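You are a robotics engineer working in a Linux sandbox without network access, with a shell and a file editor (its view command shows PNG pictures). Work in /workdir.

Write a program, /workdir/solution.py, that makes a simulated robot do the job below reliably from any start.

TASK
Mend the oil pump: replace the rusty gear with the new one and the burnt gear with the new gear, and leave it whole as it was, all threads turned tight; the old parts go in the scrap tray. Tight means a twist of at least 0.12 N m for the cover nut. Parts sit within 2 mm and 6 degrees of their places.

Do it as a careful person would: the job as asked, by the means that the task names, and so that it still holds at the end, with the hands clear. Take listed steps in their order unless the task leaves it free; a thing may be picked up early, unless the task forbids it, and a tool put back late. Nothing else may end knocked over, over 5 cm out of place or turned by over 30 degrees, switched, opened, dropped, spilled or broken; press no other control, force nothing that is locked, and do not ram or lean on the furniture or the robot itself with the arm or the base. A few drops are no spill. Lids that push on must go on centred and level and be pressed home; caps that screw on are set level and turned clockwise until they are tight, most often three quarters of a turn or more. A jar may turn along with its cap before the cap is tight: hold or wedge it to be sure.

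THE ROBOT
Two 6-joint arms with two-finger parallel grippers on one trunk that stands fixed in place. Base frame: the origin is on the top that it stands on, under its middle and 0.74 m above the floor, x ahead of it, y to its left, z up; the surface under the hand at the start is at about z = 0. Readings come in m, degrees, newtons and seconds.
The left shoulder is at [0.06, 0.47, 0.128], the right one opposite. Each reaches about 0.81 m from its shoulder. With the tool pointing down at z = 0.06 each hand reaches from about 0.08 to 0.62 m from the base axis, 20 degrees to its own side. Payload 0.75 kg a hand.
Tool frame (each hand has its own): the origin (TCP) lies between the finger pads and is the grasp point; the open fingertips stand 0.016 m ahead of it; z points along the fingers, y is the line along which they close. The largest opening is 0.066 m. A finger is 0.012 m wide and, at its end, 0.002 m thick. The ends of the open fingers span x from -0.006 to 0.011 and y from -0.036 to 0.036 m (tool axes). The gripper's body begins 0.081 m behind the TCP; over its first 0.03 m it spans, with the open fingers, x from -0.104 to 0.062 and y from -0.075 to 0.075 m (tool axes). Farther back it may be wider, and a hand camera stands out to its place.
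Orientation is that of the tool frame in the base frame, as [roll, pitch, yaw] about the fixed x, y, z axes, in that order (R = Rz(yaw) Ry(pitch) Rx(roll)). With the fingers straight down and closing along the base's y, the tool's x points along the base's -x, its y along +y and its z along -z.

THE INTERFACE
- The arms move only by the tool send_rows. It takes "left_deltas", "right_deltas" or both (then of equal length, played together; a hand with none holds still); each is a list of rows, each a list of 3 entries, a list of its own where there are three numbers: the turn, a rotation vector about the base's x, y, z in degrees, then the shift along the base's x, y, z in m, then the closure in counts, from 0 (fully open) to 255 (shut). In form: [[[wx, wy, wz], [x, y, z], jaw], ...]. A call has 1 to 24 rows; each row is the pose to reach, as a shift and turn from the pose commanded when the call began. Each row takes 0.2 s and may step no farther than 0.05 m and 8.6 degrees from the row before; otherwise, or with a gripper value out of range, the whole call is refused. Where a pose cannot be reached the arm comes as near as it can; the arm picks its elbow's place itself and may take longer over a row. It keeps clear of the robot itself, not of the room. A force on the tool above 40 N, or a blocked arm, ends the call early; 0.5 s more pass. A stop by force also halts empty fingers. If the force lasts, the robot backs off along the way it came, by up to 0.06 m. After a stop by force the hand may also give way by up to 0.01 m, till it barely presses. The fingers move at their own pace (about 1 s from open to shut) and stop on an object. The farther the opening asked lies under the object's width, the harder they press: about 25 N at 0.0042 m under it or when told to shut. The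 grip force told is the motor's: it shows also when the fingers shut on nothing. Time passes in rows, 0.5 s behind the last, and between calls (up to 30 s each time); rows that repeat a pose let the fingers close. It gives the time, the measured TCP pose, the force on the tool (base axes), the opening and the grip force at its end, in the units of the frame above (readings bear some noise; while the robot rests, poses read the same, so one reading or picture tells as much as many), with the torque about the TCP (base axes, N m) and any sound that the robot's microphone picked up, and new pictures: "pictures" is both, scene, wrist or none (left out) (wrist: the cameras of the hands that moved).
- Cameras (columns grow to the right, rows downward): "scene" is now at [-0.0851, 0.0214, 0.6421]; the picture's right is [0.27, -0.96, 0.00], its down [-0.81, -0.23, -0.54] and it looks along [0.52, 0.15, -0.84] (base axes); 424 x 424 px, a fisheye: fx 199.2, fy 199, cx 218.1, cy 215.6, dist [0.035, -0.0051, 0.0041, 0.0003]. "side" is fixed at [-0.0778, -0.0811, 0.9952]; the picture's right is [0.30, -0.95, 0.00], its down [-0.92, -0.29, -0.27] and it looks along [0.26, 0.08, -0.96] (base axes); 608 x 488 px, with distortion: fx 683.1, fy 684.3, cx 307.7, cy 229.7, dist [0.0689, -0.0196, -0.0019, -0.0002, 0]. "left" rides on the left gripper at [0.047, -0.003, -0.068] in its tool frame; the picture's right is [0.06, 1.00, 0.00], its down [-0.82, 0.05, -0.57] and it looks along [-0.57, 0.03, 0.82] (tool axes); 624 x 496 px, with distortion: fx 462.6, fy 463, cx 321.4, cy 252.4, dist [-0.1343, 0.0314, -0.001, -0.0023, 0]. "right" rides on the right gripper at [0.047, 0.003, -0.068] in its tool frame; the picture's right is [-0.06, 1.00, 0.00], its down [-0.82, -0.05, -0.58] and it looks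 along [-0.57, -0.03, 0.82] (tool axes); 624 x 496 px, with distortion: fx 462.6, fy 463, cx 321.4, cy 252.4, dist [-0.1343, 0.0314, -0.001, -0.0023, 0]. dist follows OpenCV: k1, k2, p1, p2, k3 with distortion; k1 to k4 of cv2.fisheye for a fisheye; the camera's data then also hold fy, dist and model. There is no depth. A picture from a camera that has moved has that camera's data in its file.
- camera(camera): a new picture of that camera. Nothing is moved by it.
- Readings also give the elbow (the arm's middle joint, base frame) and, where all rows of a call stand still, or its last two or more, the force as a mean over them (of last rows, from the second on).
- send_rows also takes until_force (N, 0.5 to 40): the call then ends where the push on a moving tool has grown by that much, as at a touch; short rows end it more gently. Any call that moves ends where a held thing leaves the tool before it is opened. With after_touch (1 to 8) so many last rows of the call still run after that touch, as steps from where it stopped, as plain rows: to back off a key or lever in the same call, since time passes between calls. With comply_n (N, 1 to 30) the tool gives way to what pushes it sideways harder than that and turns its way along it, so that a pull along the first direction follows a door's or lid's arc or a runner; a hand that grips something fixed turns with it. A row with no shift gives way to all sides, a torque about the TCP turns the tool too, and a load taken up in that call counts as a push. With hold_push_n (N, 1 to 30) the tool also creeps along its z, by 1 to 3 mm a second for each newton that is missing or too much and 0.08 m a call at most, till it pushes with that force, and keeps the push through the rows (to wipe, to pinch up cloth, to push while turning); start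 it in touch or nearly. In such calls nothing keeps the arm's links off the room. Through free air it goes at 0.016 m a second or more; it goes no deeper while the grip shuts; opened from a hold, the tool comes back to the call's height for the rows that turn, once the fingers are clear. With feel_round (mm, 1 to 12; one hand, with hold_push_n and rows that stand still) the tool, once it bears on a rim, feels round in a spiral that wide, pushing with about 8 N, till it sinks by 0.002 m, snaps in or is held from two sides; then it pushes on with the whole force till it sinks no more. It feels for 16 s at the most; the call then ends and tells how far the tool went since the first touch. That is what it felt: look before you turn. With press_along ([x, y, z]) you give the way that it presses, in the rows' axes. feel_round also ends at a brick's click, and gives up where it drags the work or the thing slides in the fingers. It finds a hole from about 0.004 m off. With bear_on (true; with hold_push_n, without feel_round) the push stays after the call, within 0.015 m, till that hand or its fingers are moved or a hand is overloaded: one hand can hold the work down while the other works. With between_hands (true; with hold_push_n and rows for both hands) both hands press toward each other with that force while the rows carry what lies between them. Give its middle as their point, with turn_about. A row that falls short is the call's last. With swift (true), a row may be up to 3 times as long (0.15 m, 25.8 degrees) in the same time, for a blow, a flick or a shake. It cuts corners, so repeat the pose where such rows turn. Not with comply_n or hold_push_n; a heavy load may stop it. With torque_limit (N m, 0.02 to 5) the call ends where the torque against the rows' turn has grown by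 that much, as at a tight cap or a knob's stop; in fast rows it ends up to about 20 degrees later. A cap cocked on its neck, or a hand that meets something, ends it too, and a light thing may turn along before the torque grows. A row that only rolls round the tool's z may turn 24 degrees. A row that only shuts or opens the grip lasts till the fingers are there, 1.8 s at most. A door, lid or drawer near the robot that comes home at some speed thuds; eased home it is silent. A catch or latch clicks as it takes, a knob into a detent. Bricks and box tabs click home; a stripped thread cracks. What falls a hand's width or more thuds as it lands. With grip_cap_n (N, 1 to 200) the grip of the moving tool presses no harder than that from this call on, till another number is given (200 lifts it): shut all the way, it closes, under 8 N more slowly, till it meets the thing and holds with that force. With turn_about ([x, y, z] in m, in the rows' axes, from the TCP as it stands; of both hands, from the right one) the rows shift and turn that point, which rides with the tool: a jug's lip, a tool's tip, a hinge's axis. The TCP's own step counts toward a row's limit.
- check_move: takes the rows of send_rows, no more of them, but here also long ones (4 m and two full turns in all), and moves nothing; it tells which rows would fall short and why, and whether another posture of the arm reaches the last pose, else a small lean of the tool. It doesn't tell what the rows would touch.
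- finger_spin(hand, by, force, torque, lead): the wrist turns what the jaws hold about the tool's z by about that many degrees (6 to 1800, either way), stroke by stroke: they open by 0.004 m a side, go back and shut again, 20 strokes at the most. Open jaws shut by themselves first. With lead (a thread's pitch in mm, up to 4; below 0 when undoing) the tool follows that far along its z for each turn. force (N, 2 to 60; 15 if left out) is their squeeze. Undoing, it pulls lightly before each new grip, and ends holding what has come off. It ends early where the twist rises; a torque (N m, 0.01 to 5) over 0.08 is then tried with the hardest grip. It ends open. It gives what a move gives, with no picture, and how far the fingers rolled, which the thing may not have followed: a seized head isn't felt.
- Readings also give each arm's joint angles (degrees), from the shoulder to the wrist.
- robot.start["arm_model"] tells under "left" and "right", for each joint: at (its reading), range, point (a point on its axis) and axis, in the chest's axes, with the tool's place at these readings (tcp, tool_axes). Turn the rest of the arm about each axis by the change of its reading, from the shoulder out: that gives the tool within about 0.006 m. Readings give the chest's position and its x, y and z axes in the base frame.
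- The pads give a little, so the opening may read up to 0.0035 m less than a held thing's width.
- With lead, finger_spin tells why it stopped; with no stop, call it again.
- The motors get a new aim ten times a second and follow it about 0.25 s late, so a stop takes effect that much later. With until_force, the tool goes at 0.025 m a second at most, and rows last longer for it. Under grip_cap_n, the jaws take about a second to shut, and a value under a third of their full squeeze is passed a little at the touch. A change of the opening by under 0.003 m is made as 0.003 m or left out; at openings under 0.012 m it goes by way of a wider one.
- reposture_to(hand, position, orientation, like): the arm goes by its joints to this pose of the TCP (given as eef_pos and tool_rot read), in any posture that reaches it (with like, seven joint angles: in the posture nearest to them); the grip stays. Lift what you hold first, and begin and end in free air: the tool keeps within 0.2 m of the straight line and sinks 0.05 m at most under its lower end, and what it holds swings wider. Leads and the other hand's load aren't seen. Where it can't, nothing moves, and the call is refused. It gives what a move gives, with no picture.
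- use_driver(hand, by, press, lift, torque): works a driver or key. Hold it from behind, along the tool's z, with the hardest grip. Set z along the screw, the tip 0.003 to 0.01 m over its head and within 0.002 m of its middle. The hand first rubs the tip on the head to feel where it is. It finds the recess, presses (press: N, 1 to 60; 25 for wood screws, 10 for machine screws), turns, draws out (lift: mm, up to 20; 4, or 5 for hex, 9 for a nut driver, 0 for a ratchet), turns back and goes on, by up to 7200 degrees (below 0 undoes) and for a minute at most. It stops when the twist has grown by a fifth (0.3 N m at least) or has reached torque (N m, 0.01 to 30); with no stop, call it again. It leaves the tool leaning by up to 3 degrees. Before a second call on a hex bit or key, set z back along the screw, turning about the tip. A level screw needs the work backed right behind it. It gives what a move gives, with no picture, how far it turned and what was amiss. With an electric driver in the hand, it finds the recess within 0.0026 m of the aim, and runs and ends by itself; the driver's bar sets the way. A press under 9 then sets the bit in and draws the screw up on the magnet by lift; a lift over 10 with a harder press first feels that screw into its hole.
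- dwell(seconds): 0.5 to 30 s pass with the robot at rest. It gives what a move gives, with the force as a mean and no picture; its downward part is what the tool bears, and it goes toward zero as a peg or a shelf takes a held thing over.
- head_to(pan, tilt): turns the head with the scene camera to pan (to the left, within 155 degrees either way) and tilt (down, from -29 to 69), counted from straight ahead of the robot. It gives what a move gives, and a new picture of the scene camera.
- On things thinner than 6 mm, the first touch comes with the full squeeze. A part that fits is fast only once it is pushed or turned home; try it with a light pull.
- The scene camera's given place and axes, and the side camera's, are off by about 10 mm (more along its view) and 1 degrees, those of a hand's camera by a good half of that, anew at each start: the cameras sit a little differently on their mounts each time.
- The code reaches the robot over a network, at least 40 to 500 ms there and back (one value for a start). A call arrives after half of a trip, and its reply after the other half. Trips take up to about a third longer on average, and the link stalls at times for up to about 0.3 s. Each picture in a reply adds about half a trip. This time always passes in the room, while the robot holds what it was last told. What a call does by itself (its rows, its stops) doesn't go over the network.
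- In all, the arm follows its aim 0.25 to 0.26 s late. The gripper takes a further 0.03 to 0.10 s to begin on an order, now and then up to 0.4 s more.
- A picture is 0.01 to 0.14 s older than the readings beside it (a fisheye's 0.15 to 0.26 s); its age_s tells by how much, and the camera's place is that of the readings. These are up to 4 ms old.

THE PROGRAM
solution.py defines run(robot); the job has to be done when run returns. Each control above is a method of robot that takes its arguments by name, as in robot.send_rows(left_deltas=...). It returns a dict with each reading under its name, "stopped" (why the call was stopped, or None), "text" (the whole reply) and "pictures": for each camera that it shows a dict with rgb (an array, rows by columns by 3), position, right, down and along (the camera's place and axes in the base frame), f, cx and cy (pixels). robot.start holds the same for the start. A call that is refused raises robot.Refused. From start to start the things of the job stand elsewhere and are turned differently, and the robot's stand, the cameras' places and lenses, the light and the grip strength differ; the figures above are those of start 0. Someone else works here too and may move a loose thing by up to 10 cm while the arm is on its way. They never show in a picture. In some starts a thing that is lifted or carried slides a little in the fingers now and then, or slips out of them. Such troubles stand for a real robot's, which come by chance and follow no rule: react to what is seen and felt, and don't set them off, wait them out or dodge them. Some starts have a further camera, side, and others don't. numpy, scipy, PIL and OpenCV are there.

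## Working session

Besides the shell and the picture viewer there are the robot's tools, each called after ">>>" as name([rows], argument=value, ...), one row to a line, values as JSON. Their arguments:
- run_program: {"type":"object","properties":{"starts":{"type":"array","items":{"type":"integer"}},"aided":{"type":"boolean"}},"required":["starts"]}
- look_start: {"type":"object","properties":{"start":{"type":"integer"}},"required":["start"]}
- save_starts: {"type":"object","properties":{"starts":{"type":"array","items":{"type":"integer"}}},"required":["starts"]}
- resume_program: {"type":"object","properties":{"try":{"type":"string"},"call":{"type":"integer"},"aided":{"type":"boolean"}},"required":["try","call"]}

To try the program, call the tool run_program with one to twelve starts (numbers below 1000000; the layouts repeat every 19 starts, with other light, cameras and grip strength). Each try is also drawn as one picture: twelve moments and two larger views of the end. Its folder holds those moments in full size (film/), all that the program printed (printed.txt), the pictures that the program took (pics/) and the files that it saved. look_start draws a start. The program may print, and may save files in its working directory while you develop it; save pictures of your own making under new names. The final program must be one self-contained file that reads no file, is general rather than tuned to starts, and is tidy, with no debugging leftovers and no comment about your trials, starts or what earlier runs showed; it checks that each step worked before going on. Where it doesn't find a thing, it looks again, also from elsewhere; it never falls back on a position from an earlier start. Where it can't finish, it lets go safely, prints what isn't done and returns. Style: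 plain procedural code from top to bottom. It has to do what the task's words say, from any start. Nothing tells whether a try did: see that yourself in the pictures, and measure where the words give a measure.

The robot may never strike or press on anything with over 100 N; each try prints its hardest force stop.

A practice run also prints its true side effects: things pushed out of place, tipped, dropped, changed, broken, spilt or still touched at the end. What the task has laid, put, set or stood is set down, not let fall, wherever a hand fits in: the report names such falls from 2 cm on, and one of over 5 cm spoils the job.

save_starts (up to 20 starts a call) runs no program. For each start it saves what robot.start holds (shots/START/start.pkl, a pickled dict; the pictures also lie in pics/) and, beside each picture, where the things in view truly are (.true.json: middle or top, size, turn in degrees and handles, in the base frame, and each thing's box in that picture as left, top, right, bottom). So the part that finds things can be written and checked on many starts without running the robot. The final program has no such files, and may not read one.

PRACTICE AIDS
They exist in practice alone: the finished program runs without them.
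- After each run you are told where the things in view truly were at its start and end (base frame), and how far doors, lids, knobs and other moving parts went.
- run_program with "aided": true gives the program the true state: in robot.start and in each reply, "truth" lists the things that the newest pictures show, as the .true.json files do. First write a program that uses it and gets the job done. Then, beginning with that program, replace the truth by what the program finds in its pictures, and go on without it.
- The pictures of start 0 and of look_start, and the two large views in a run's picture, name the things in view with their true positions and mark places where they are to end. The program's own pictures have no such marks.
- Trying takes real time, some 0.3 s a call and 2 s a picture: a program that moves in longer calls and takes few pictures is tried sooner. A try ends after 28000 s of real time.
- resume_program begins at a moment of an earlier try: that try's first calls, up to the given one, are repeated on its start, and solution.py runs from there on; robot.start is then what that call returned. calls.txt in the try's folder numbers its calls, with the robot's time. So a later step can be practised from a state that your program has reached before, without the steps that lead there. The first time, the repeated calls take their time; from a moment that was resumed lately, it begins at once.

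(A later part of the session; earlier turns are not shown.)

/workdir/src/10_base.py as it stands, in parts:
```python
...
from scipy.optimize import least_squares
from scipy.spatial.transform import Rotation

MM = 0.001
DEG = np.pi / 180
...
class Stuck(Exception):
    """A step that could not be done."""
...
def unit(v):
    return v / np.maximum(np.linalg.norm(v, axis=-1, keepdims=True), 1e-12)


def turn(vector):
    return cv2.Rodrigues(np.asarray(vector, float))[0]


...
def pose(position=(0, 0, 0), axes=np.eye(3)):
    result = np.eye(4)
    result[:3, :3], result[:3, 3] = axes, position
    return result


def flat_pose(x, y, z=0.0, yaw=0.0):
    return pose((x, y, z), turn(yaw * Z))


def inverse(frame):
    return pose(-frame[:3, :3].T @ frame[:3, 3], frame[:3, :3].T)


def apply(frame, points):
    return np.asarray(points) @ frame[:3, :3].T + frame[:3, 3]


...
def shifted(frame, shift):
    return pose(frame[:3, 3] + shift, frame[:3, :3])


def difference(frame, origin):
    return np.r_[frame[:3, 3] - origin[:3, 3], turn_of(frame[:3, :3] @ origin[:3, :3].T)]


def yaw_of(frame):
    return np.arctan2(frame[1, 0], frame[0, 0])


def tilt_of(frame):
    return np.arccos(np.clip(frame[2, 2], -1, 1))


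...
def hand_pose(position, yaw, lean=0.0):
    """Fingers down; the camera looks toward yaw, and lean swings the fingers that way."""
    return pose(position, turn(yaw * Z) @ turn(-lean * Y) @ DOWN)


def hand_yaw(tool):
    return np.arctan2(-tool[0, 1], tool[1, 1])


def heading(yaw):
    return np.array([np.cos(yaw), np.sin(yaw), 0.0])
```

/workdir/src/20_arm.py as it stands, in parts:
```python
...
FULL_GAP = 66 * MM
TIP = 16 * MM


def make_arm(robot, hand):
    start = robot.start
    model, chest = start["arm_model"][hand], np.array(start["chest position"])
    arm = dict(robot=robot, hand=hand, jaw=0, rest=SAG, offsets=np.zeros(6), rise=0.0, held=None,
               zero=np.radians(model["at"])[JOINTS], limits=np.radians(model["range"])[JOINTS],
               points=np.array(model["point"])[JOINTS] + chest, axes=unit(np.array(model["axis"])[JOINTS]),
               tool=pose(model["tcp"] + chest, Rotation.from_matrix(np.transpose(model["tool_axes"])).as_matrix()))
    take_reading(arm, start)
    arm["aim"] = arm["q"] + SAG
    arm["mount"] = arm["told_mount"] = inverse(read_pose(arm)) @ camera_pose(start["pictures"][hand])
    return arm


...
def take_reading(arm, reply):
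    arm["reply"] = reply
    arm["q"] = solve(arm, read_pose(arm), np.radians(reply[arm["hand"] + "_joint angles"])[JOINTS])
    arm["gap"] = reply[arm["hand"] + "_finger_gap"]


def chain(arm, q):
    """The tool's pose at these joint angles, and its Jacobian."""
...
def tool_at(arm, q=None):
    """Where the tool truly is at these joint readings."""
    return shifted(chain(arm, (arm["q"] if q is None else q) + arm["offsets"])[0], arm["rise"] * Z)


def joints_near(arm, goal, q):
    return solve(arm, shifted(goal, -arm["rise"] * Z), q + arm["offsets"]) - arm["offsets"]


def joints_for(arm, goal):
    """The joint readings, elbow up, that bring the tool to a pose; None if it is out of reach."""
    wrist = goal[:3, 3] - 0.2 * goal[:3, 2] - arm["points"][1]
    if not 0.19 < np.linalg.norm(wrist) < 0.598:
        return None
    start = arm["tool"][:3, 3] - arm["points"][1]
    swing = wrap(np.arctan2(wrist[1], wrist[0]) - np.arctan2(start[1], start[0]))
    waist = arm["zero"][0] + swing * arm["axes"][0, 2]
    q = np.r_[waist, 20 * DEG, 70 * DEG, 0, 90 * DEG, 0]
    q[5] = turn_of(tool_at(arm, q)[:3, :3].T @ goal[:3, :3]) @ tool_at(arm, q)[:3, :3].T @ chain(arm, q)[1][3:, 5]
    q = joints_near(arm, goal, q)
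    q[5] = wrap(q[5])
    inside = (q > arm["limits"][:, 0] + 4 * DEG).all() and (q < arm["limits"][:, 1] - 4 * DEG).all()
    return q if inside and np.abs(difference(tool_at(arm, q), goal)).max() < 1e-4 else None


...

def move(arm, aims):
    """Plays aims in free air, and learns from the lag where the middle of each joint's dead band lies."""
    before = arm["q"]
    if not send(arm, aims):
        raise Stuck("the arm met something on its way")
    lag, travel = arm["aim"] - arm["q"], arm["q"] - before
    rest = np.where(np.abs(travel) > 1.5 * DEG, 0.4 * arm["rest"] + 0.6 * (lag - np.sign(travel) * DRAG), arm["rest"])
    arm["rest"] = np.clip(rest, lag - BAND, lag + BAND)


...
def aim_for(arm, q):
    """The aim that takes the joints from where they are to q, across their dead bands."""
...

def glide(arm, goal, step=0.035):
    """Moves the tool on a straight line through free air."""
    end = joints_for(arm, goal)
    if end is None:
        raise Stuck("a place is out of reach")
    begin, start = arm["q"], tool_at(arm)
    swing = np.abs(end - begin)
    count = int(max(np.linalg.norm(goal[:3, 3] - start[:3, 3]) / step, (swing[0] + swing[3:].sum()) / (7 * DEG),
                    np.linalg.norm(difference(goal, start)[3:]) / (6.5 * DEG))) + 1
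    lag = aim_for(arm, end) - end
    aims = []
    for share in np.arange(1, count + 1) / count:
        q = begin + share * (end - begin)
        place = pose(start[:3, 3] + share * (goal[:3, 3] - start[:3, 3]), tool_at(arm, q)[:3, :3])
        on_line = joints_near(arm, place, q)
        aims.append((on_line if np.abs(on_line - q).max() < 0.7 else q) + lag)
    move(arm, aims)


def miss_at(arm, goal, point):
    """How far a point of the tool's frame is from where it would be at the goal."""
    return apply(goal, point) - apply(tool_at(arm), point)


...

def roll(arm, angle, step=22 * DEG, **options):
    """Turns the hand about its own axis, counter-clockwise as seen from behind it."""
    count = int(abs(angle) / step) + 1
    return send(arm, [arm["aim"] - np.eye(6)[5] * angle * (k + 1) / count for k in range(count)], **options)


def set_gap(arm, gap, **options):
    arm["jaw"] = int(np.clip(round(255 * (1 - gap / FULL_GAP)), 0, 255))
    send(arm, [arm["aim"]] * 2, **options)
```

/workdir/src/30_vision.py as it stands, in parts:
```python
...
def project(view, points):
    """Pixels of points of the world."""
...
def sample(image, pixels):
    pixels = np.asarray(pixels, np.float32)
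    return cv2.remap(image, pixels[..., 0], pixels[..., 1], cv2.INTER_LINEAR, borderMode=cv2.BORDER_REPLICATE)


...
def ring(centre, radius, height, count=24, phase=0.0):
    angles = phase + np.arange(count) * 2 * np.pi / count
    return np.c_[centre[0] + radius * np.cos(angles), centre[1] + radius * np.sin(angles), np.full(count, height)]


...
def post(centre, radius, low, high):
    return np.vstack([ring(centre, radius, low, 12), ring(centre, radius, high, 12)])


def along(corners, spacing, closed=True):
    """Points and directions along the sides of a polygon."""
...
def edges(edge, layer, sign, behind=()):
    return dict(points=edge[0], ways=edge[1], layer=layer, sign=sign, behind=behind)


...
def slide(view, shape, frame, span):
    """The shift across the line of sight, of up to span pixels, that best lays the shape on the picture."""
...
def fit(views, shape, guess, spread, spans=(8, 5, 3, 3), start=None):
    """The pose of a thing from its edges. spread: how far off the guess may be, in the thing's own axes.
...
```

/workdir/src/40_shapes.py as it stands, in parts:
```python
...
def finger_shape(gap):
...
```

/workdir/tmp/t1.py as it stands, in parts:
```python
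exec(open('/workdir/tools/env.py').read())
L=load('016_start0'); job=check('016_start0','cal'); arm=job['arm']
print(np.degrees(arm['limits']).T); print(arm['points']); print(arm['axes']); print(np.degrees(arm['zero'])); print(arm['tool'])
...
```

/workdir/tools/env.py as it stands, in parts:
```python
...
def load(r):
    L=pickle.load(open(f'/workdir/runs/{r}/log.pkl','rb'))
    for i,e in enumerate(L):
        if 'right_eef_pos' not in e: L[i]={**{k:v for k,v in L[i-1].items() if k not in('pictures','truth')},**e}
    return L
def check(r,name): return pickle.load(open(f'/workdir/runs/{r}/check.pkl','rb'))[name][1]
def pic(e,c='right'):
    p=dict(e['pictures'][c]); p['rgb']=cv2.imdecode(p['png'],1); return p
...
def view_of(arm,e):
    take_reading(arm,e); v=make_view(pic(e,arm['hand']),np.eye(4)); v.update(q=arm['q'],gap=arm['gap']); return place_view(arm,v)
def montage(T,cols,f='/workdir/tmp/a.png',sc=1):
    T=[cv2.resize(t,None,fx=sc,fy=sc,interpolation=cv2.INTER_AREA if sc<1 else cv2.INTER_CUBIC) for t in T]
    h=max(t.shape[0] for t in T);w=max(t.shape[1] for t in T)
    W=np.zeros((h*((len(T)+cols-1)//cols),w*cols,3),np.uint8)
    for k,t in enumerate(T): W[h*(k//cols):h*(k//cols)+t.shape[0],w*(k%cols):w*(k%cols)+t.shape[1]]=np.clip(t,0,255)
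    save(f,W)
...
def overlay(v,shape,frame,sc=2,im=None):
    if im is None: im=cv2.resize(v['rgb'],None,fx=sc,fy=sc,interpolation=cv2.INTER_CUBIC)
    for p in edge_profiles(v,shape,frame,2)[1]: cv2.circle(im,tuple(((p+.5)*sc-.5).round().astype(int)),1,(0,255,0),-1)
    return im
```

View /workdir/tmp/a.png

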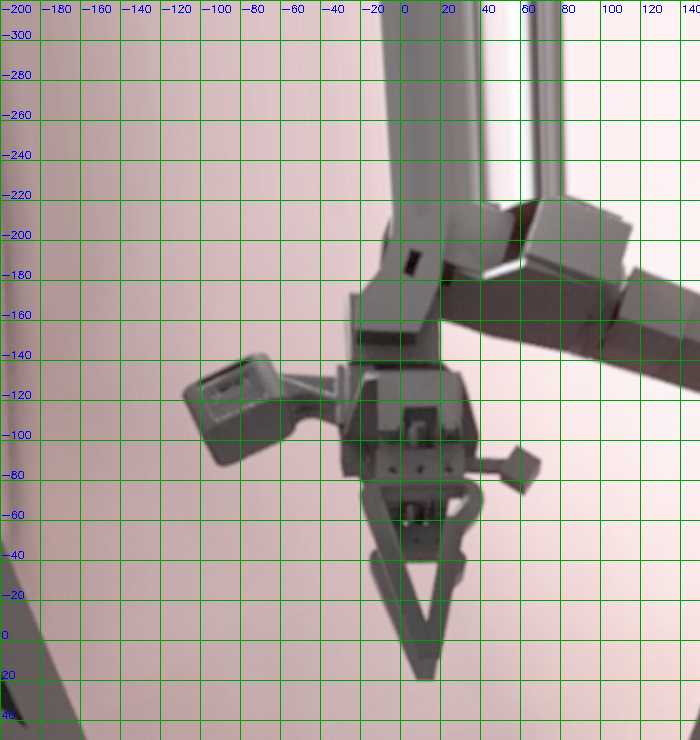

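```bash
cd /workdir
cat > tmp/t2.py <<'E'
exec(open('/workdir/tools/env.py').read())
L=load('016_start0'); job=check('016_start0','cal'); arm=job['arm']; pump=job['pump']; print(pump[:3,3],yaw_of(pump)/DEG)
def plane(v,origin,ex,ez,a0,a1,b0,b1,res,grid=0.02):
    A,B=np.meshgrid(np.arange(a0,a1,res),np.arange(b1,b0,-res))
    im=sample(v['rgb'],project(v,origin+A[...,None]*ex+B[...,None]*ez)).astype(np.float32)
    im=np.clip(255*(im/255)**0.7,0,255).astype(np.uint8).copy()
    for a in np.arange(a0,a1,grid):
        c=int(round((a-a0)/res)); cv2.line(im,(c,0),(c,im.shape[0]),(0,160,0),1); cv2.putText(im,'%d'%round(a*1e3),(c+1,12),0,0.33,(255,255,0),1)
    for b in np.arange(b1,b0,-grid):
        r=int(round((b1-b)/res)); cv2.line(im,(0,r),(im.shape[1],r),(0,160,0),1); cv2.putText(im,'%d'%round(b*1e3),(1,r-2),0,0.33,(255,255,0),1)
    return im
T=[]
v=view_of(arm,L[53]); d=unit(v['pose'][:3,3]*[1,1,0]); ex=np.cross(Z,d)
T.append(plane(v,np.zeros(3),ex,Z,-0.12,0.12,-0.04,0.2,0.0005))
v=view_of(arm,L[55]); o=np.array([0.06,0.47,0]); d=unit((v['pose'][:3,3]-o)*[1,1,0]); ex=np.cross(Z,d)
T.append(plane(v,o,ex,Z,-0.24,0.24,-0.08,0.4,0.001,0.04))
v=view_of(arm,L[5])
T.append(plane(v,np.array([0.06,0.47,0.01]),X,Y,-0.24,0.24,-0.24,0.24,0.001,0.04))
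lf=flat_pose(0.513-0.004,0.06,0,-5*DEG)
for i in (59,61):
    v=view_of(arm,L[i]); T.append(plane(v,apply(lf,[-0.0965,0,0]),-lf[:3,1],unit(lf[:3,:3]@[0.0965,0,0.265]),-0.28,0.28,-0.08,0.36,0.0012,0.04))
v=view_of(arm,L[39]); T.append(plane(v,apply(lf,[0,-0.21,0]),lf[:3,0],Z,-0.2,0.2,-0.08,0.32,0.0009,0.04))
montage(T,3)
E
python3 tmp/t2.py
```

```text
[ 0.28 -0.02  0.  ] 0.7685675901564056
```

View /workdir/tmp/a.png

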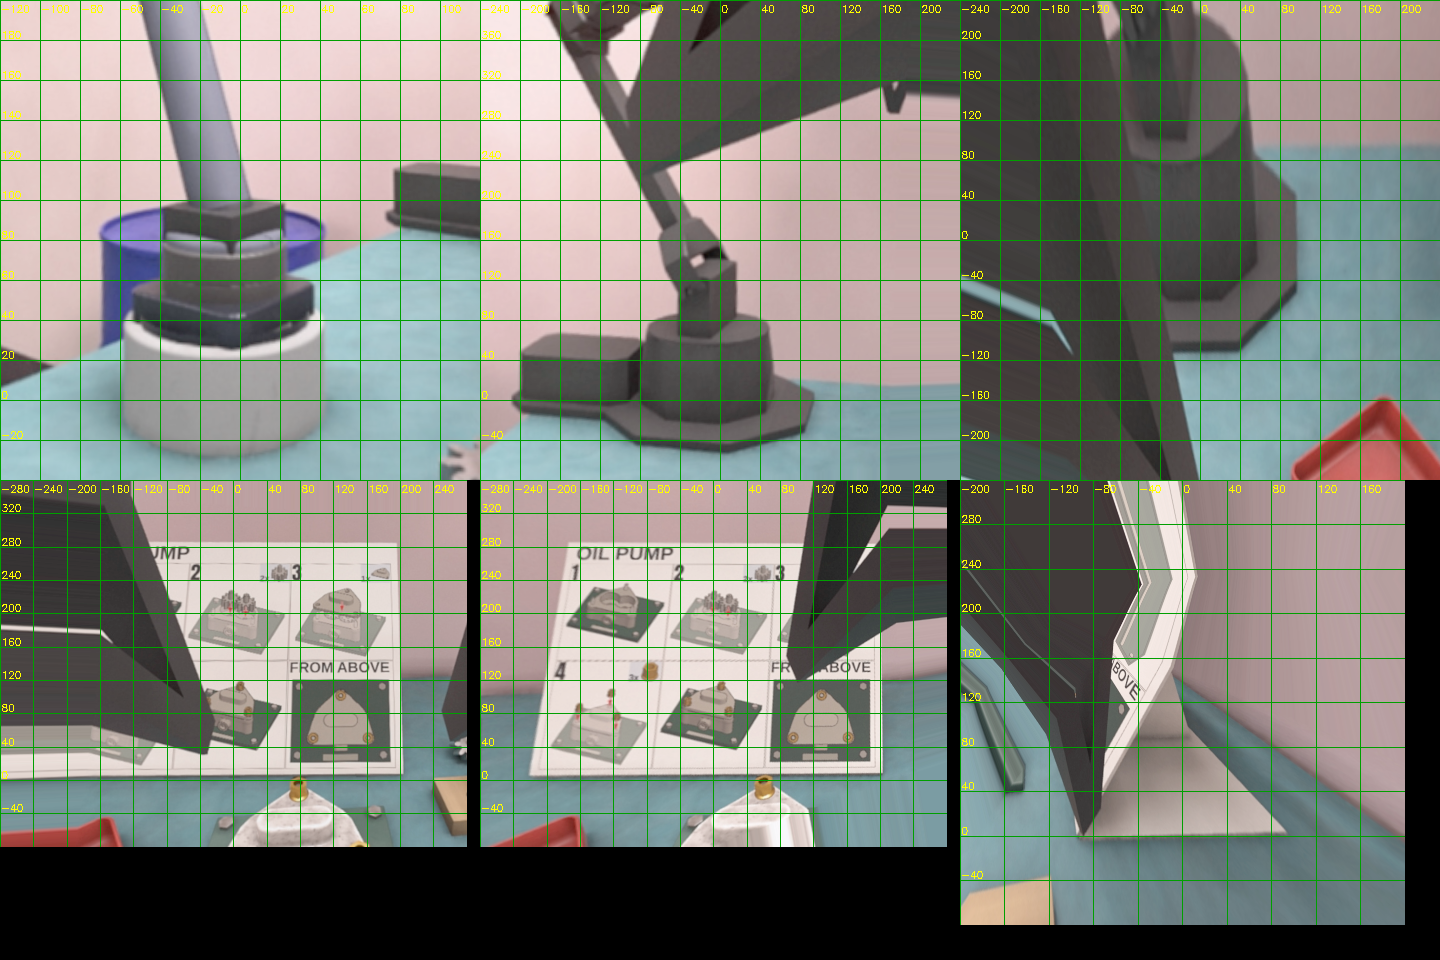

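```bash
cd /workdir && cat > tmp/t3.py <<'E'
exec(open('/workdir/tools/env.py').read())
L=load('016_start0'); job=check('016_start0','cal'); arm=job['arm']
V=[view_of(arm,L[i]) for i in (59,61,7,5)]
def shp(d,h,w):
    c=np.array([[0,w,0.001],[0,-w,0.001],[d,-w,h],[d,w,h]])
    return lambda eye:[edges(along(c,0.01),'grey',1)]
g=flat_pose(0.513-0.004-0.093,0.06+0.012,0,-4.3*DEG)
for d in (0.11,0.12,0.13,0.14):
  for h in (0.26,0.265):
    f=fit(V,shp(d,h,0.21),g,[.02,.02,1e-4,1e-4,1e-4,.1],(25,15,8,5,3,3)); print(d,h,f['share'],f['count'],f['pose'][:3,3]*1e3,yaw_of(f['pose'])/DEG)
f=fit(V,shp(0.13,0.265,0.21),g,[.02,.02,1e-4,1e-4,.1,.1],(25,15,8,5,3,3)); print(f['share'],apply(f['pose'],[0.13,0,0.265])-f['pose'][:3,3],tilt_of(f['pose'])/DEG)
T=[]
for s in (3,6,8,9,11,13,15,18):
    d=pickle.load(open(f'/workdir/shots/{s}/start.pkl','rb')); T.append(d['pictures']['scene']['rgb'])
print({k:v for k,v in d['pictures']['scene'].items() if k!='rgb'})
montage(T,4,sc=0.9)
E
python3 tmp/t3.py
```

```text
0.11 0.26 0.5375375375375375 179 [422.17  74.77  -0.01] -4.456488075081278
0.11 0.265 0.5030120481927711 167 [422.17  74.77   0.01] -4.4569657536030505
0.12 0.26 0.5150602409638554 171 [422.16  74.58  -0.01] -4.45461405257172
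0.12 0.265 0.49244712990936557 163 [422.16  74.64   0.01] -4.449783866696241
0.13 0.26 0.5606060606060606 185 [422.14  74.39  -0.  ] -4.4688558593650285
0.13 0.265 0.5269461077844312 176 [422.14  74.44   0.01] -4.460162465107526
0.14 0.26 0.4939759036144578 164 [422.07  74.28   0.01] -4.445025844504642
0.14 0.265 0.5180722891566265 172 [422.05  74.29   0.04] -4.439174071023687
0.7005988023952096 [ 0.12 -0.01  0.27] 1.1357478733636113
{'position': array([-0.1 , -0.  ,  0.63]), 'right': array([-0.06, -1.  ,  0.  ]), 'down': array([-0.93,  0.06, -0.36]), 'along': array([ 0.36, -0.02, -0.93]), 'f': 199.2, 'cx': 218.1, 'cy': 215.6, 'fy': 199.0, 'dist': array([ 0.04, -0.01,  0.  ,  0.  ]), 'model': 'fisheye', 'age_s': 0.215}
```

View /workdir/tmp/a.png

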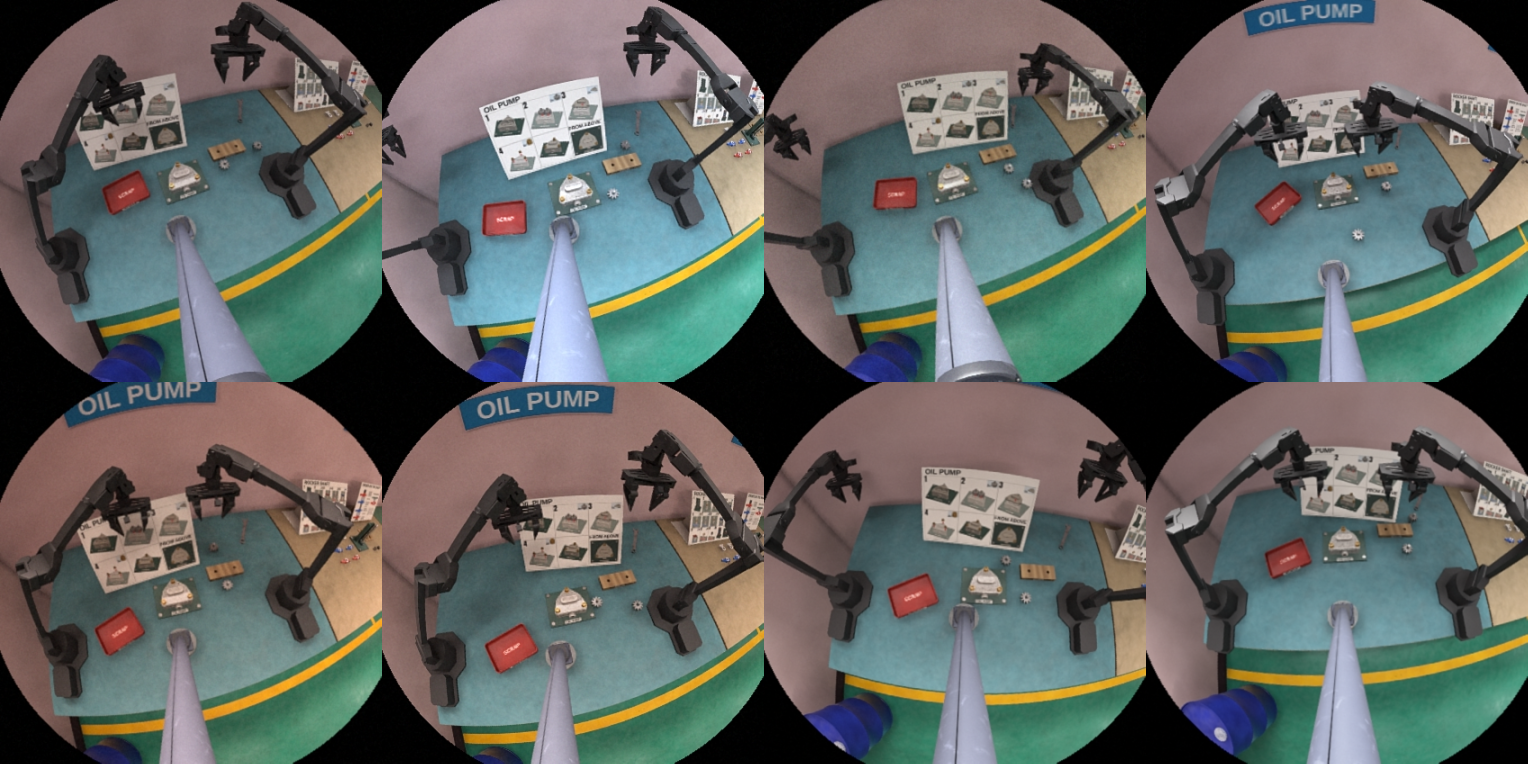

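```bash
cd /workdir && cat > tmp/t4.py <<'E'
exec(open('/workdir/tools/env.py').read())
class R: pass
T=[]
for run in ('016_start12','016_start6','016_start19'):
    L=load(run); r=R(); r.start=dict(L[0],pictures={c:pic(L[0],c) for c in L[0]['pictures']}); arm=make_arm(r,'right')
    idx=[i for i,e in enumerate(L) if 'right' in e['pictures']]
    print(run,idx[:8])
    for i in idx[:5]:
        v=view_of(arm,L[i])
        bare = dict(v, hidden=np.zeros_like(v["hidden"]), pose=np.eye(4))
        shape, guess = finger_shape(v["gap"]), inverse(arm["mount"])
        start = shifted(guess, slide(bare, shape, guess, 70))
        f = fit([bare], shape, guess, [0.01] * 3 + [0.012] * 3, (20, 12, 6, 3, 3), start)
        print(i,v['gap'],f['share'],f['count'],difference(inverse(f['pose']),arm['mount'])*[1e3,1e3,1e3,57,57,57])
        if run!='016_start19': T.append(overlay(bare,shape,f['pose'],1))
montage(T,4,sc=0.6)
E
python3 tmp/t4.py; cat runs/016_start6/printed.txt | head -30
```

```text
016_start12 [0, 5, 7, 12, 14]
0 0.066 0.5263157894736842 60 [-8.39  2.21 -6.61  0.23 -0.28  0.2 ]
5 0.066 0.5350877192982456 61 [-2.03 -3.95 -6.31 -0.03  0.38 -1.53]
7 0.066 1.0 109 [-5.92  2.3   7.79  0.31 -0.1   0.34]
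12 0.04 0.5789473684210527 66 [-6.56  1.88  1.46  0.17 -0.11  0.01]
14 0.066 0.5526315789473685 63 [-2.52 -3.36 -3.29 -0.33  0.02 -1.35]
016_start6 [0, 5, 7, 11, 13, 15, 17, 19]
0 0.066 0.9017857142857143 101 [ 5.84 -4.69 -3.27  0.13 -0.19  0.5 ]
5 0.066 0.9557522123893806 108 [ 6.13 -4.45 -3.08  0.2  -0.37  0.59]
7 0.066 0.8818181818181818 97 [ 2.45  1.65  6.34  0.97 -0.2   2.69]
11 0.0399 0.6754385964912281 77 [ 1.29 -0.31  6.92  0.69  0.3   2.3 ]
13 0.066 0.8648648648648649 96 [ 2.42  1.46  6.07  0.92 -0.13  2.57]
016_start19 [0, 5, 7, 11, 13, 15, 17, 19]
0 0.066 0.5877192982456141 67 [-0.99  0.74 -1.27 -0.86  0.12 -0.77]
5 0.066 0.543859649122807 62 [-0.04 -0.06 -4.62 -0.63  0.27 -1.03]
7 0.066 0.6228070175438597 71 [-1.52  1.66  0.04 -0.65  0.18 -0.5 ]
11 0.04 1.0 114 [-3.23  4.56  6.14 -0.35 -0.2   0.6 ]
13 0.066 0.6228070175438597 71 [-3.22  4.07  5.51 -0.52 -0.02  0.33]
[5|5] survey 75 0.410 5
[5|5] unreach 72 0.360 -20
[7|7] survey 50 0.400 -5
[7|7] unreach 25 0.400 -10
[7|7] unreach 0 0.360 -15
[7|7] unreach 0 0.200 -25
[7|7] unreach 35 0.200 -25
[7|7] unreach 65 0.200 -25
[7|7] unreach 95 0.200 -25
[15|15] calib 0 [ 1.18  3.57  0.65  0.66  0.24 -0.19] 0.831 148
[17|17] calib 30 [-0.36  1.68  0.15  0.21 -0.44  0.13] 0.896 172
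[19|19] calib 70 [-2.43  1.88  0.88  0.09 -0.94  0.08] 0.922 189
[21|21] calib 90 [-1.67  1.42  1.67  0.06 -0.8  -0.16] 0.933 139
[23|23] calib 55 [ 0.59  2.04  1.64 -0.12  0.36  0.12] 0.844 108
[25|25] calib 0 [-0.3  -0.99 -0.72 -0.05  0.45 -0.2 ] 0.892 190
[27|27] calib -35 [ 2.69 -0.42 -0.01  0.43  0.8   0.08] 0.905 171
[29|29] calib -55 [ 1.89 -0.89 -0.38  0.34  0.82  0.  ] 0.923 167
[29|29] calibrated [ 0.   -0.24  1.69 -2.05 -0.04 -1.26] 0.014 [ 51.19   0.8  -63.33] [ 0.13 -0.07] -0.804 4.516
[29|29] CHECKPOINT cal
[32|32] gear [ 0.08 -0.2   0.  ] 0 -137.000
[34|34] gear [ 0.08 -0.2   0.  ] 0 -137.000
[36|36] gear [ 0.08 -0.2   0.  ] 0 -137.000
[39|39] gear [ 0.26 -0.34  0.  ] 0 -165.000
[41|41] gear [ 0.26 -0.34  0.  ] 0 -165.000
[43|43] gear [ 0.26 -0.34  0.  ] 0 -165.000
```

View /workdir/tmp/a.png

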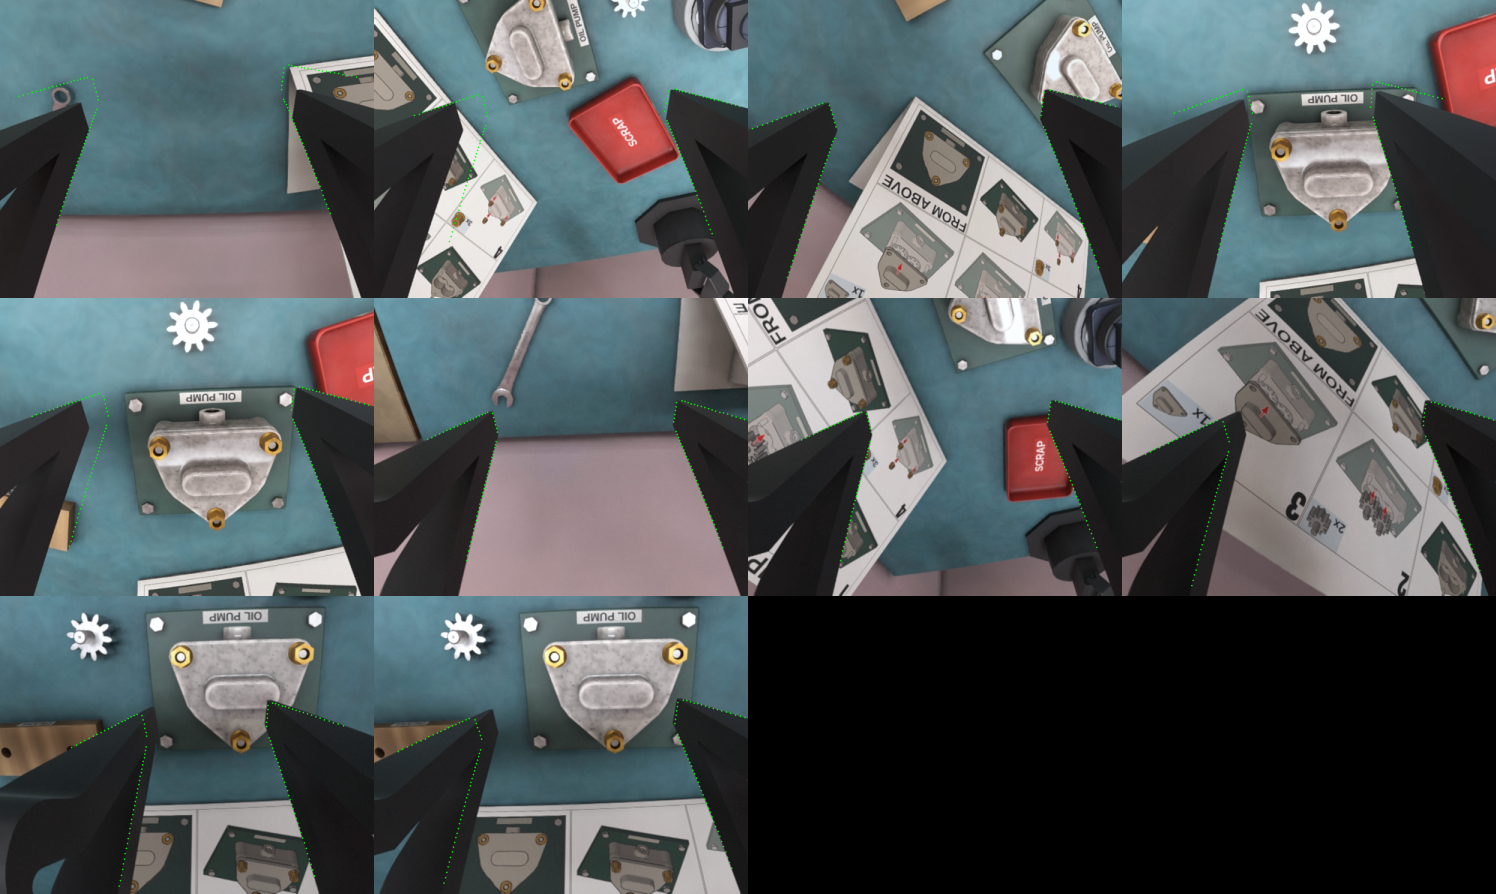

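```bash
cd /workdir && python3 - <<'E'
import re
s=open('src/10_base.py').read()
s=s.replace("from scipy.spatial.transform import Rotation","from scipy.sparse.csgraph import dijkstra\nfrom scipy.spatial import ConvexHull\nfrom scipy.spatial.transform import Rotation")
open('src/10_base.py','w').write(s)
s=open('src/20_arm.py').read()
s=s.replace("TIP = 16 * MM\n","TIP, WRIST = 16 * MM, 204 * MM                                  # ahead of and behind the TCP\n")
s=s.replace("rise=0.0, held=None,","rise=0.0, load=np.zeros((0, 4)),")
a=s.index('def joints_for'); b=s.index('def move(')
s=s[:a]+'''def within_limits(arm, q):
    return (q > arm["limits"][:, 0] + 4 * DEG).all() and (q < arm["limits"][:, 1] - 4 * DEG).all() and q[4] > 18 * DEG


def joints_for(arm, goal):
    """The right arm's joint readings, elbow up and wrist bent, at a pose of the tool; None if it is out of reach."""
    wrist = goal[:3, 3] - WRIST * goal[:3, 2]
    out = wrist - arm["points"][1]
    if not 0.16 < np.linalg.norm(out) < 0.598:
        return None
    bearing = np.arctan2(out[1], out[0])
    q = joints_near(arm, hand_pose(wrist - WRIST * Z, bearing), np.r_[bearing, 20 * DEG, 90 * DEG, 0, 70 * DEG, 0])
    q = np.r_[(q + arm["offsets"])[:3], 0, 0, 0]
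    straight, jacobian = chain(arm, q)
    axes = np.c_[jacobian[3:, 3:5], np.cross(jacobian[3:, 3], jacobian[3:, 4])]
    q[3:] = Rotation.from_matrix(axes.T @ goal[:3, :3] @ straight[:3, :3].T @ axes).as_euler("XYX")
    q = joints_near(arm, goal, q - arm["offsets"])
    reached = np.abs(difference(tool_at(arm, q), goal)).max() < 1e-4
    return q if reached and within_limits(arm, q) and abs(q[3]) < 110 * DEG else None


def send(arm, aims, **options):
    """Plays joint aims as rows, with more rows between those that lie too far apart; False if it was stopped."""
    steps = []
    for begin, end in zip([arm["aim"], *aims], aims):
        change = difference(chain(arm, end)[0], chain(arm, begin)[0])
        limit = 22 * DEG if np.abs(end - begin)[:5].max() < 1e-9 else 7.5 * DEG
        count = int(max(np.linalg.norm(change[:3]) / 0.044, np.linalg.norm(change[3:]) / limit,
                        np.abs(end - begin).max() / 22 / DEG)) + 1
        steps += [begin + (end - begin) * (k + 1) / count for k in range(count)]
    for first in range(0, len(steps), 24):
        part = steps[first:first + 24]
        origin = chain(arm, arm["aim"])[0]
        changes = [difference(chain(arm, q)[0], origin) for q in part]
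        rows = [[np.degrees(c[3:]).tolist(), c[:3].tolist(), arm["jaw"]] for c in changes]
        take_reading(arm, arm["robot"].send_rows(**{arm["hand"] + "_deltas": rows}, **options))
        arm["aim"] = part[-1]
        if arm["reply"]["stopped"]:
            arm["aim"] = arm["q"] + arm["rest"]
            return False
    return True


'''+s[b:]
a=s.index('def glide'); b=s.index('def miss_at')
s=s[:a]+'''def line(arm, begin, end):
    """Joint steps that take the TCP along a straight line."""
    start, goal = tool_at(arm, begin)[:3, 3], tool_at(arm, end)[:3, 3]
    count = int(max(np.linalg.norm(goal - start) / 0.03, np.abs(end - begin).max() / (6.5 * DEG))) + 1
    steps = []
    for share in np.arange(1, count + 1) / count:
        q = begin + share * (end - begin)
        on_line = joints_near(arm, pose(start + share * (goal - start), tool_at(arm, q)[:3, :3]), q)
        steps.append(on_line if np.abs(on_line - q).max() < 0.8 else q)
    return steps


def follow(arm, end):
    lag = aim_for(arm, end) - end
    move(arm, [q + lag for q in line(arm, arm["q"], end)])


def glide(arm, goal):
    """Moves the tool on a straight line through free air, to a pose not far off."""
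    end = joints_near(arm, goal, arm["q"])
    if np.abs(difference(tool_at(arm, end), goal)).max() > 1e-3:
        raise Stuck("a place is out of reach")
    follow(arm, end)


'''+s[b:]
a=s.index('def roll('); b=s.index('def set_gap')
s=s[:a]+'''def roll(arm, angle):
    """Turns the hand about its own axis, counter-clockwise as seen from behind it."""
    return send(arm, [arm["aim"] - np.eye(6)[5] * angle])


'''+s[b:]
open('src/20_arm.py','w').write(s)
E
cat > src/45_room.py <<'E'
# ---------------------------------------------------------------- keeping clear of things
# The arm is a set of balls (x, y, z, radius); the room is a dict of convex solids.

HAND_BALLS = np.array([[-2, -43, -105, 32], [-2, 0, -105, 34], [-2, 43, -105, 32], [-81, 0, -115, 32], [-48, 0, -118, 18],
                       [50, 0, -80, 14], [-5, 0, -160, 32], [0, 0, -204, 32]]) * MM
FINGER_BALLS = np.array([[1, 1, 13, 3], [6.5, 1, 13, 3], [-2, 5, 2, 5], [7, 5, 2, 5], [1, 7, -10, 11], [0, 12, -25, 16],
                         [0, 19, -45, 22], [2, 20, -65, 24]]) * MM
SHOULDER = np.array([0.06, -0.47, 0.0])
ROOMY = 10 * MM


def solid(points, margin):
    return dict(points=points, planes=ConvexHull(points).equations, margin=margin)


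def robot_solids():
    return {"pole foot": solid(post((0, 0), 54 * MM, 0, 60 * MM), 6 * MM),
            "pole collar": solid(post((0, 0), 35 * MM, 0, 100 * MM), 6 * MM),
            "pole": solid(np.vstack([ring((-0.005, 0), 20 * MM, 0.08, 12), ring((-0.06, 0), 30 * MM, 0.55, 12)]), 10 * MM),
            "base plate": solid(post(SHOULDER, 107 * MM, 0, 12 * MM), 3 * MM),
            "base": solid(post(SHOULDER, 67 * MM, 0, 78 * MM), 5 * MM),
            "shoulder": solid(post(SHOULDER, 52 * MM, 0, 190 * MM), 8 * MM),
            "left base": solid(post(SHOULDER * [1, -1, 1], 107 * MM, 0, 190 * MM), 5 * MM)}


def balls(arm, q, gap):
    tool, changes = tool_at(arm, q), q + arm["offsets"] - arm["zero"]
    fingers = FINGER_BALLS + [0, gap / 2, 0, 0]
    hand = np.vstack([fingers, fingers * [1, -1, 1, 1], HAND_BALLS, arm["load"]])
    upper_arm = turn(arm["axes"][0] * changes[0]) @ turn(arm["axes"][1] * changes[1]) @ (arm["points"][2] - arm["points"][1])
    forearm = np.linspace(arm["points"][1] + upper_arm, apply(tool, -WRIST * Z), 7)
    return np.r_[np.c_[apply(tool, hand[:, :3]), hand[:, 3]], np.c_[forearm, np.full(7, 32 * MM)]]


def clearance(arm, q, gap=None, ignore=()):
    """How much room the arm and its load have at these joint readings, beyond each solid's margin."""
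    bulk = balls(arm, q, arm["gap"] if gap is None else gap)
    least = (bulk[:, 2] - bulk[:, 3]).min() if "bench" not in ignore else np.inf
    for name, thing in arm["room"].items():
        if name not in ignore:
            apart = (bulk[:, :3] @ thing["planes"][:, :3].T + thing["planes"][:, 3]).max(1)
            least = min(least, (apart - bulk[:, 3]).min() - thing["margin"])
    return least


def room_at(arm, goal, gap=None, ignore=()):
    """The clearance at a pose of the tool; far below zero where that is out of reach."""
    q = joints_for(arm, goal)
    return -1.0 if q is None else clearance(arm, q, gap, ignore)


def polar_pose(bearing, reach, height, swivel=0.0, lean=0.0):
    return hand_pose(SHOULDER + reach * heading(bearing * DEG) + height * Z, (bearing + swivel) * DEG, lean * DEG)


def route(arm, goal):
    """The joint readings at the corners of a free way to the goal; None if there is none."""
    begin, end, start = arm["q"], joints_for(arm, goal), tool_at(arm)
    if end is None:
        return None
    need = min(ROOMY, clearance(arm, begin) - 1 * MM, clearance(arm, end) - 1 * MM)

    def free(a, b):
        return all(within_limits(arm, q) and clearance(arm, q) >= need for q in line(arm, a, b))

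    if free(begin, end):
        return [end]
    stops = [polar_pose(bearing, reach, height) for bearing in (0, 30, 55, 80) for reach in (0.2, 0.32) for height in (0.16, 0.24)]
    for here, there in ((start, goal), (goal, start)):
        for height in (0.03, 0.07, 0.13):
            place = here[:3, 3] + height * Z
            stops += [pose(place, here[:3, :3]), pose(place, there[:3, :3]), hand_pose(place, hand_yaw(here))]
    corners = [q for q in (joints_for(arm, stop) for stop in stops) if q is not None and clearance(arm, q) >= need]
    corners = np.array([begin, end, *corners])
    costs = np.linalg.norm((corners[:, None] - corners[None]) * [1, 1, 1, 0.5, 0.5, 0.25], axis=2) + 0.15
    checked = set()
    while True:
        before = dijkstra(costs, indices=1, return_predecessors=True)[1]
        if before[0] < 0:
            return None
        way = [0]
        while way[-1] != 1:
            way.append(before[way[-1]])
        for a, b in zip(way, way[1:]):
            if (a, b) not in checked and not free(corners[a], corners[b]):
                costs[a, b] = costs[b, a] = np.inf
                break
            checked.add((a, b))
        else:
            return list(corners[way[1:]])


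def try_travel(arm, goal):
    """Moves the tool to a pose round all that is known to be in the way; False, and no move, if there is no way."""
    corners = route(arm, goal) if room_at(arm, goal) >= 0 else None
    for q in corners or ():
        follow(arm, q)
    return corners is not None


def travel(arm, goal):
    if not try_travel(arm, goal):
        raise Stuck("there is no free way for the arm")


E
cat > tmp/t5.py <<'E'
exec(open('/workdir/tools/env.py').read())
import json,time
class R: pass
def truth(s):
    seen={}
    for f in sorted(glob.glob(f'/workdir/shots/{s}/pics/*.true.json')):
        for t in json.load(open(f))['things']:
            if 'centre' in t: seen[(t['name'],tuple(t['centre']))]=t
    return list(seen.values())
LEAF=np.array([[x,y,z] for x,z in ((0,0),(0.124,0.265),(0.193,0)) for y in (-0.21,0.21)])
SURVEY=[(-5,0.18,0.22,0,-15),(-5,0.34,0.22,0,-15),(20,0.34,0.22,0,-15),(25,0.18,0.22,0,-15),(45,0.32,0.22,0,-15),(60,0.18,0.22,0,-15),(95,0.18,0.22,0,-15),(88,0.33,0.22,0,-15),(66,0.34,0.22,0,-15),(75,0.48,0.22,0,5)]
for s in range(19):
    r=R(); r.start=pickle.load(open(f'/workdir/shots/{s}/start.pkl','rb')); arm=make_arm(r,'right'); arm['room']=robot_solids()
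    t=[t for t in truth(s) if t['name']=='leaflet'][0]; yaw=(t['yaw']+90)*DEG
    lf=flat_pose(*(np.array(t['centre'])-0.0965*heading(yaw))[:2],0,yaw); arm['room']['leaflet']=solid(apply(lf,LEAF),0.012)
    out=['start %d'%(clearance(arm,arm['q'])*1e3)]
    arm['q']=joints_for(arm,polar_pose(0,0.2,0.24)); t0=time.time()
    for p in SURVEY:
        g=polar_pose(*p); c=room_at(arm,g); w=route(arm,g) if c>0 else None
        out.append('%d/%s'%(c*1e3,len(w) if w else '-'))
        if w: arm['q']=w[-1]
    print(s,*out,'%.1fs'%(time.time()-t0))
E
python3 tmp/t5.py
```

```text
0 start 96 98/1 188/1 118/1 98/1 117/1 98/1 98/1 45/1 138/1 96/1 0.1s
1 start 77 98/1 175/1 38/1 98/1 124/1 98/1 98/1 45/1 138/1 96/1 0.1s
2 start 161 98/1 188/1 131/1 98/1 105/1 98/1 98/1 45/1 138/1 96/1 0.1s
3 start 92 98/1 188/1 108/1 98/1 51/1 98/1 98/1 45/1 138/1 96/1 0.1s
4 start 129 98/1 177/1 32/1 98/1 95/1 98/1 98/1 45/1 138/1 96/1 0.1s
5 start 131 98/1 188/1 60/1 98/1 114/1 98/1 98/1 45/1 138/1 96/1 0.1s
6 start 46 98/1 159/1 6/1 50/1 6/1 98/1 98/1 45/1 98/1 96/1 0.1s
7 start 193 98/1 188/1 116/1 98/1 189/1 98/1 98/1 45/1 138/1 96/1 0.1s
8 start 4 78/1 31/1 -14/- 79/2 61/1 98/1 98/1 45/1 138/1 96/1 0.3s
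9 start 191 98/1 181/1 129/1 98/1 189/1 98/1 98/1 45/1 138/1 96/1 0.1s
10 start 142 98/1 188/1 46/1 98/1 121/1 98/1 98/1 45/1 138/1 96/1 0.1s
11 start 50 98/1 188/1 118/1 98/1 40/1 98/1 98/1 45/1 132/1 96/1 0.1s
12 start 92 98/1 188/1 135/1 98/1 131/1 98/1 98/1 45/1 138/1 96/1 0.1s
13 start 123 98/1 62/1 -7/- 87/1 73/1 98/1 98/1 45/1 138/1 96/1 0.1s
14 start 81 98/1 148/1 8/1 98/1 120/1 98/1 98/1 45/1 138/1 96/1 0.1s
15 start 64 98/1 169/1 19/1 69/1 26/1 98/1 98/1 45/1 117/1 96/1 0.1s
16 start 25 98/1 143/1 -1/- 88/1 67/1 98/1 98/1 45/1 138/1 96/1 0.1s
17 start 57 98/1 136/1 1/1 85/2 61/1 98/1 98/1 45/1 138/1 96/1 0.2s
18 start 135 98/1 153/1 5/1 98/1 126/1 98/1 98/1 45/1 138/1 96/1 0.1s
```

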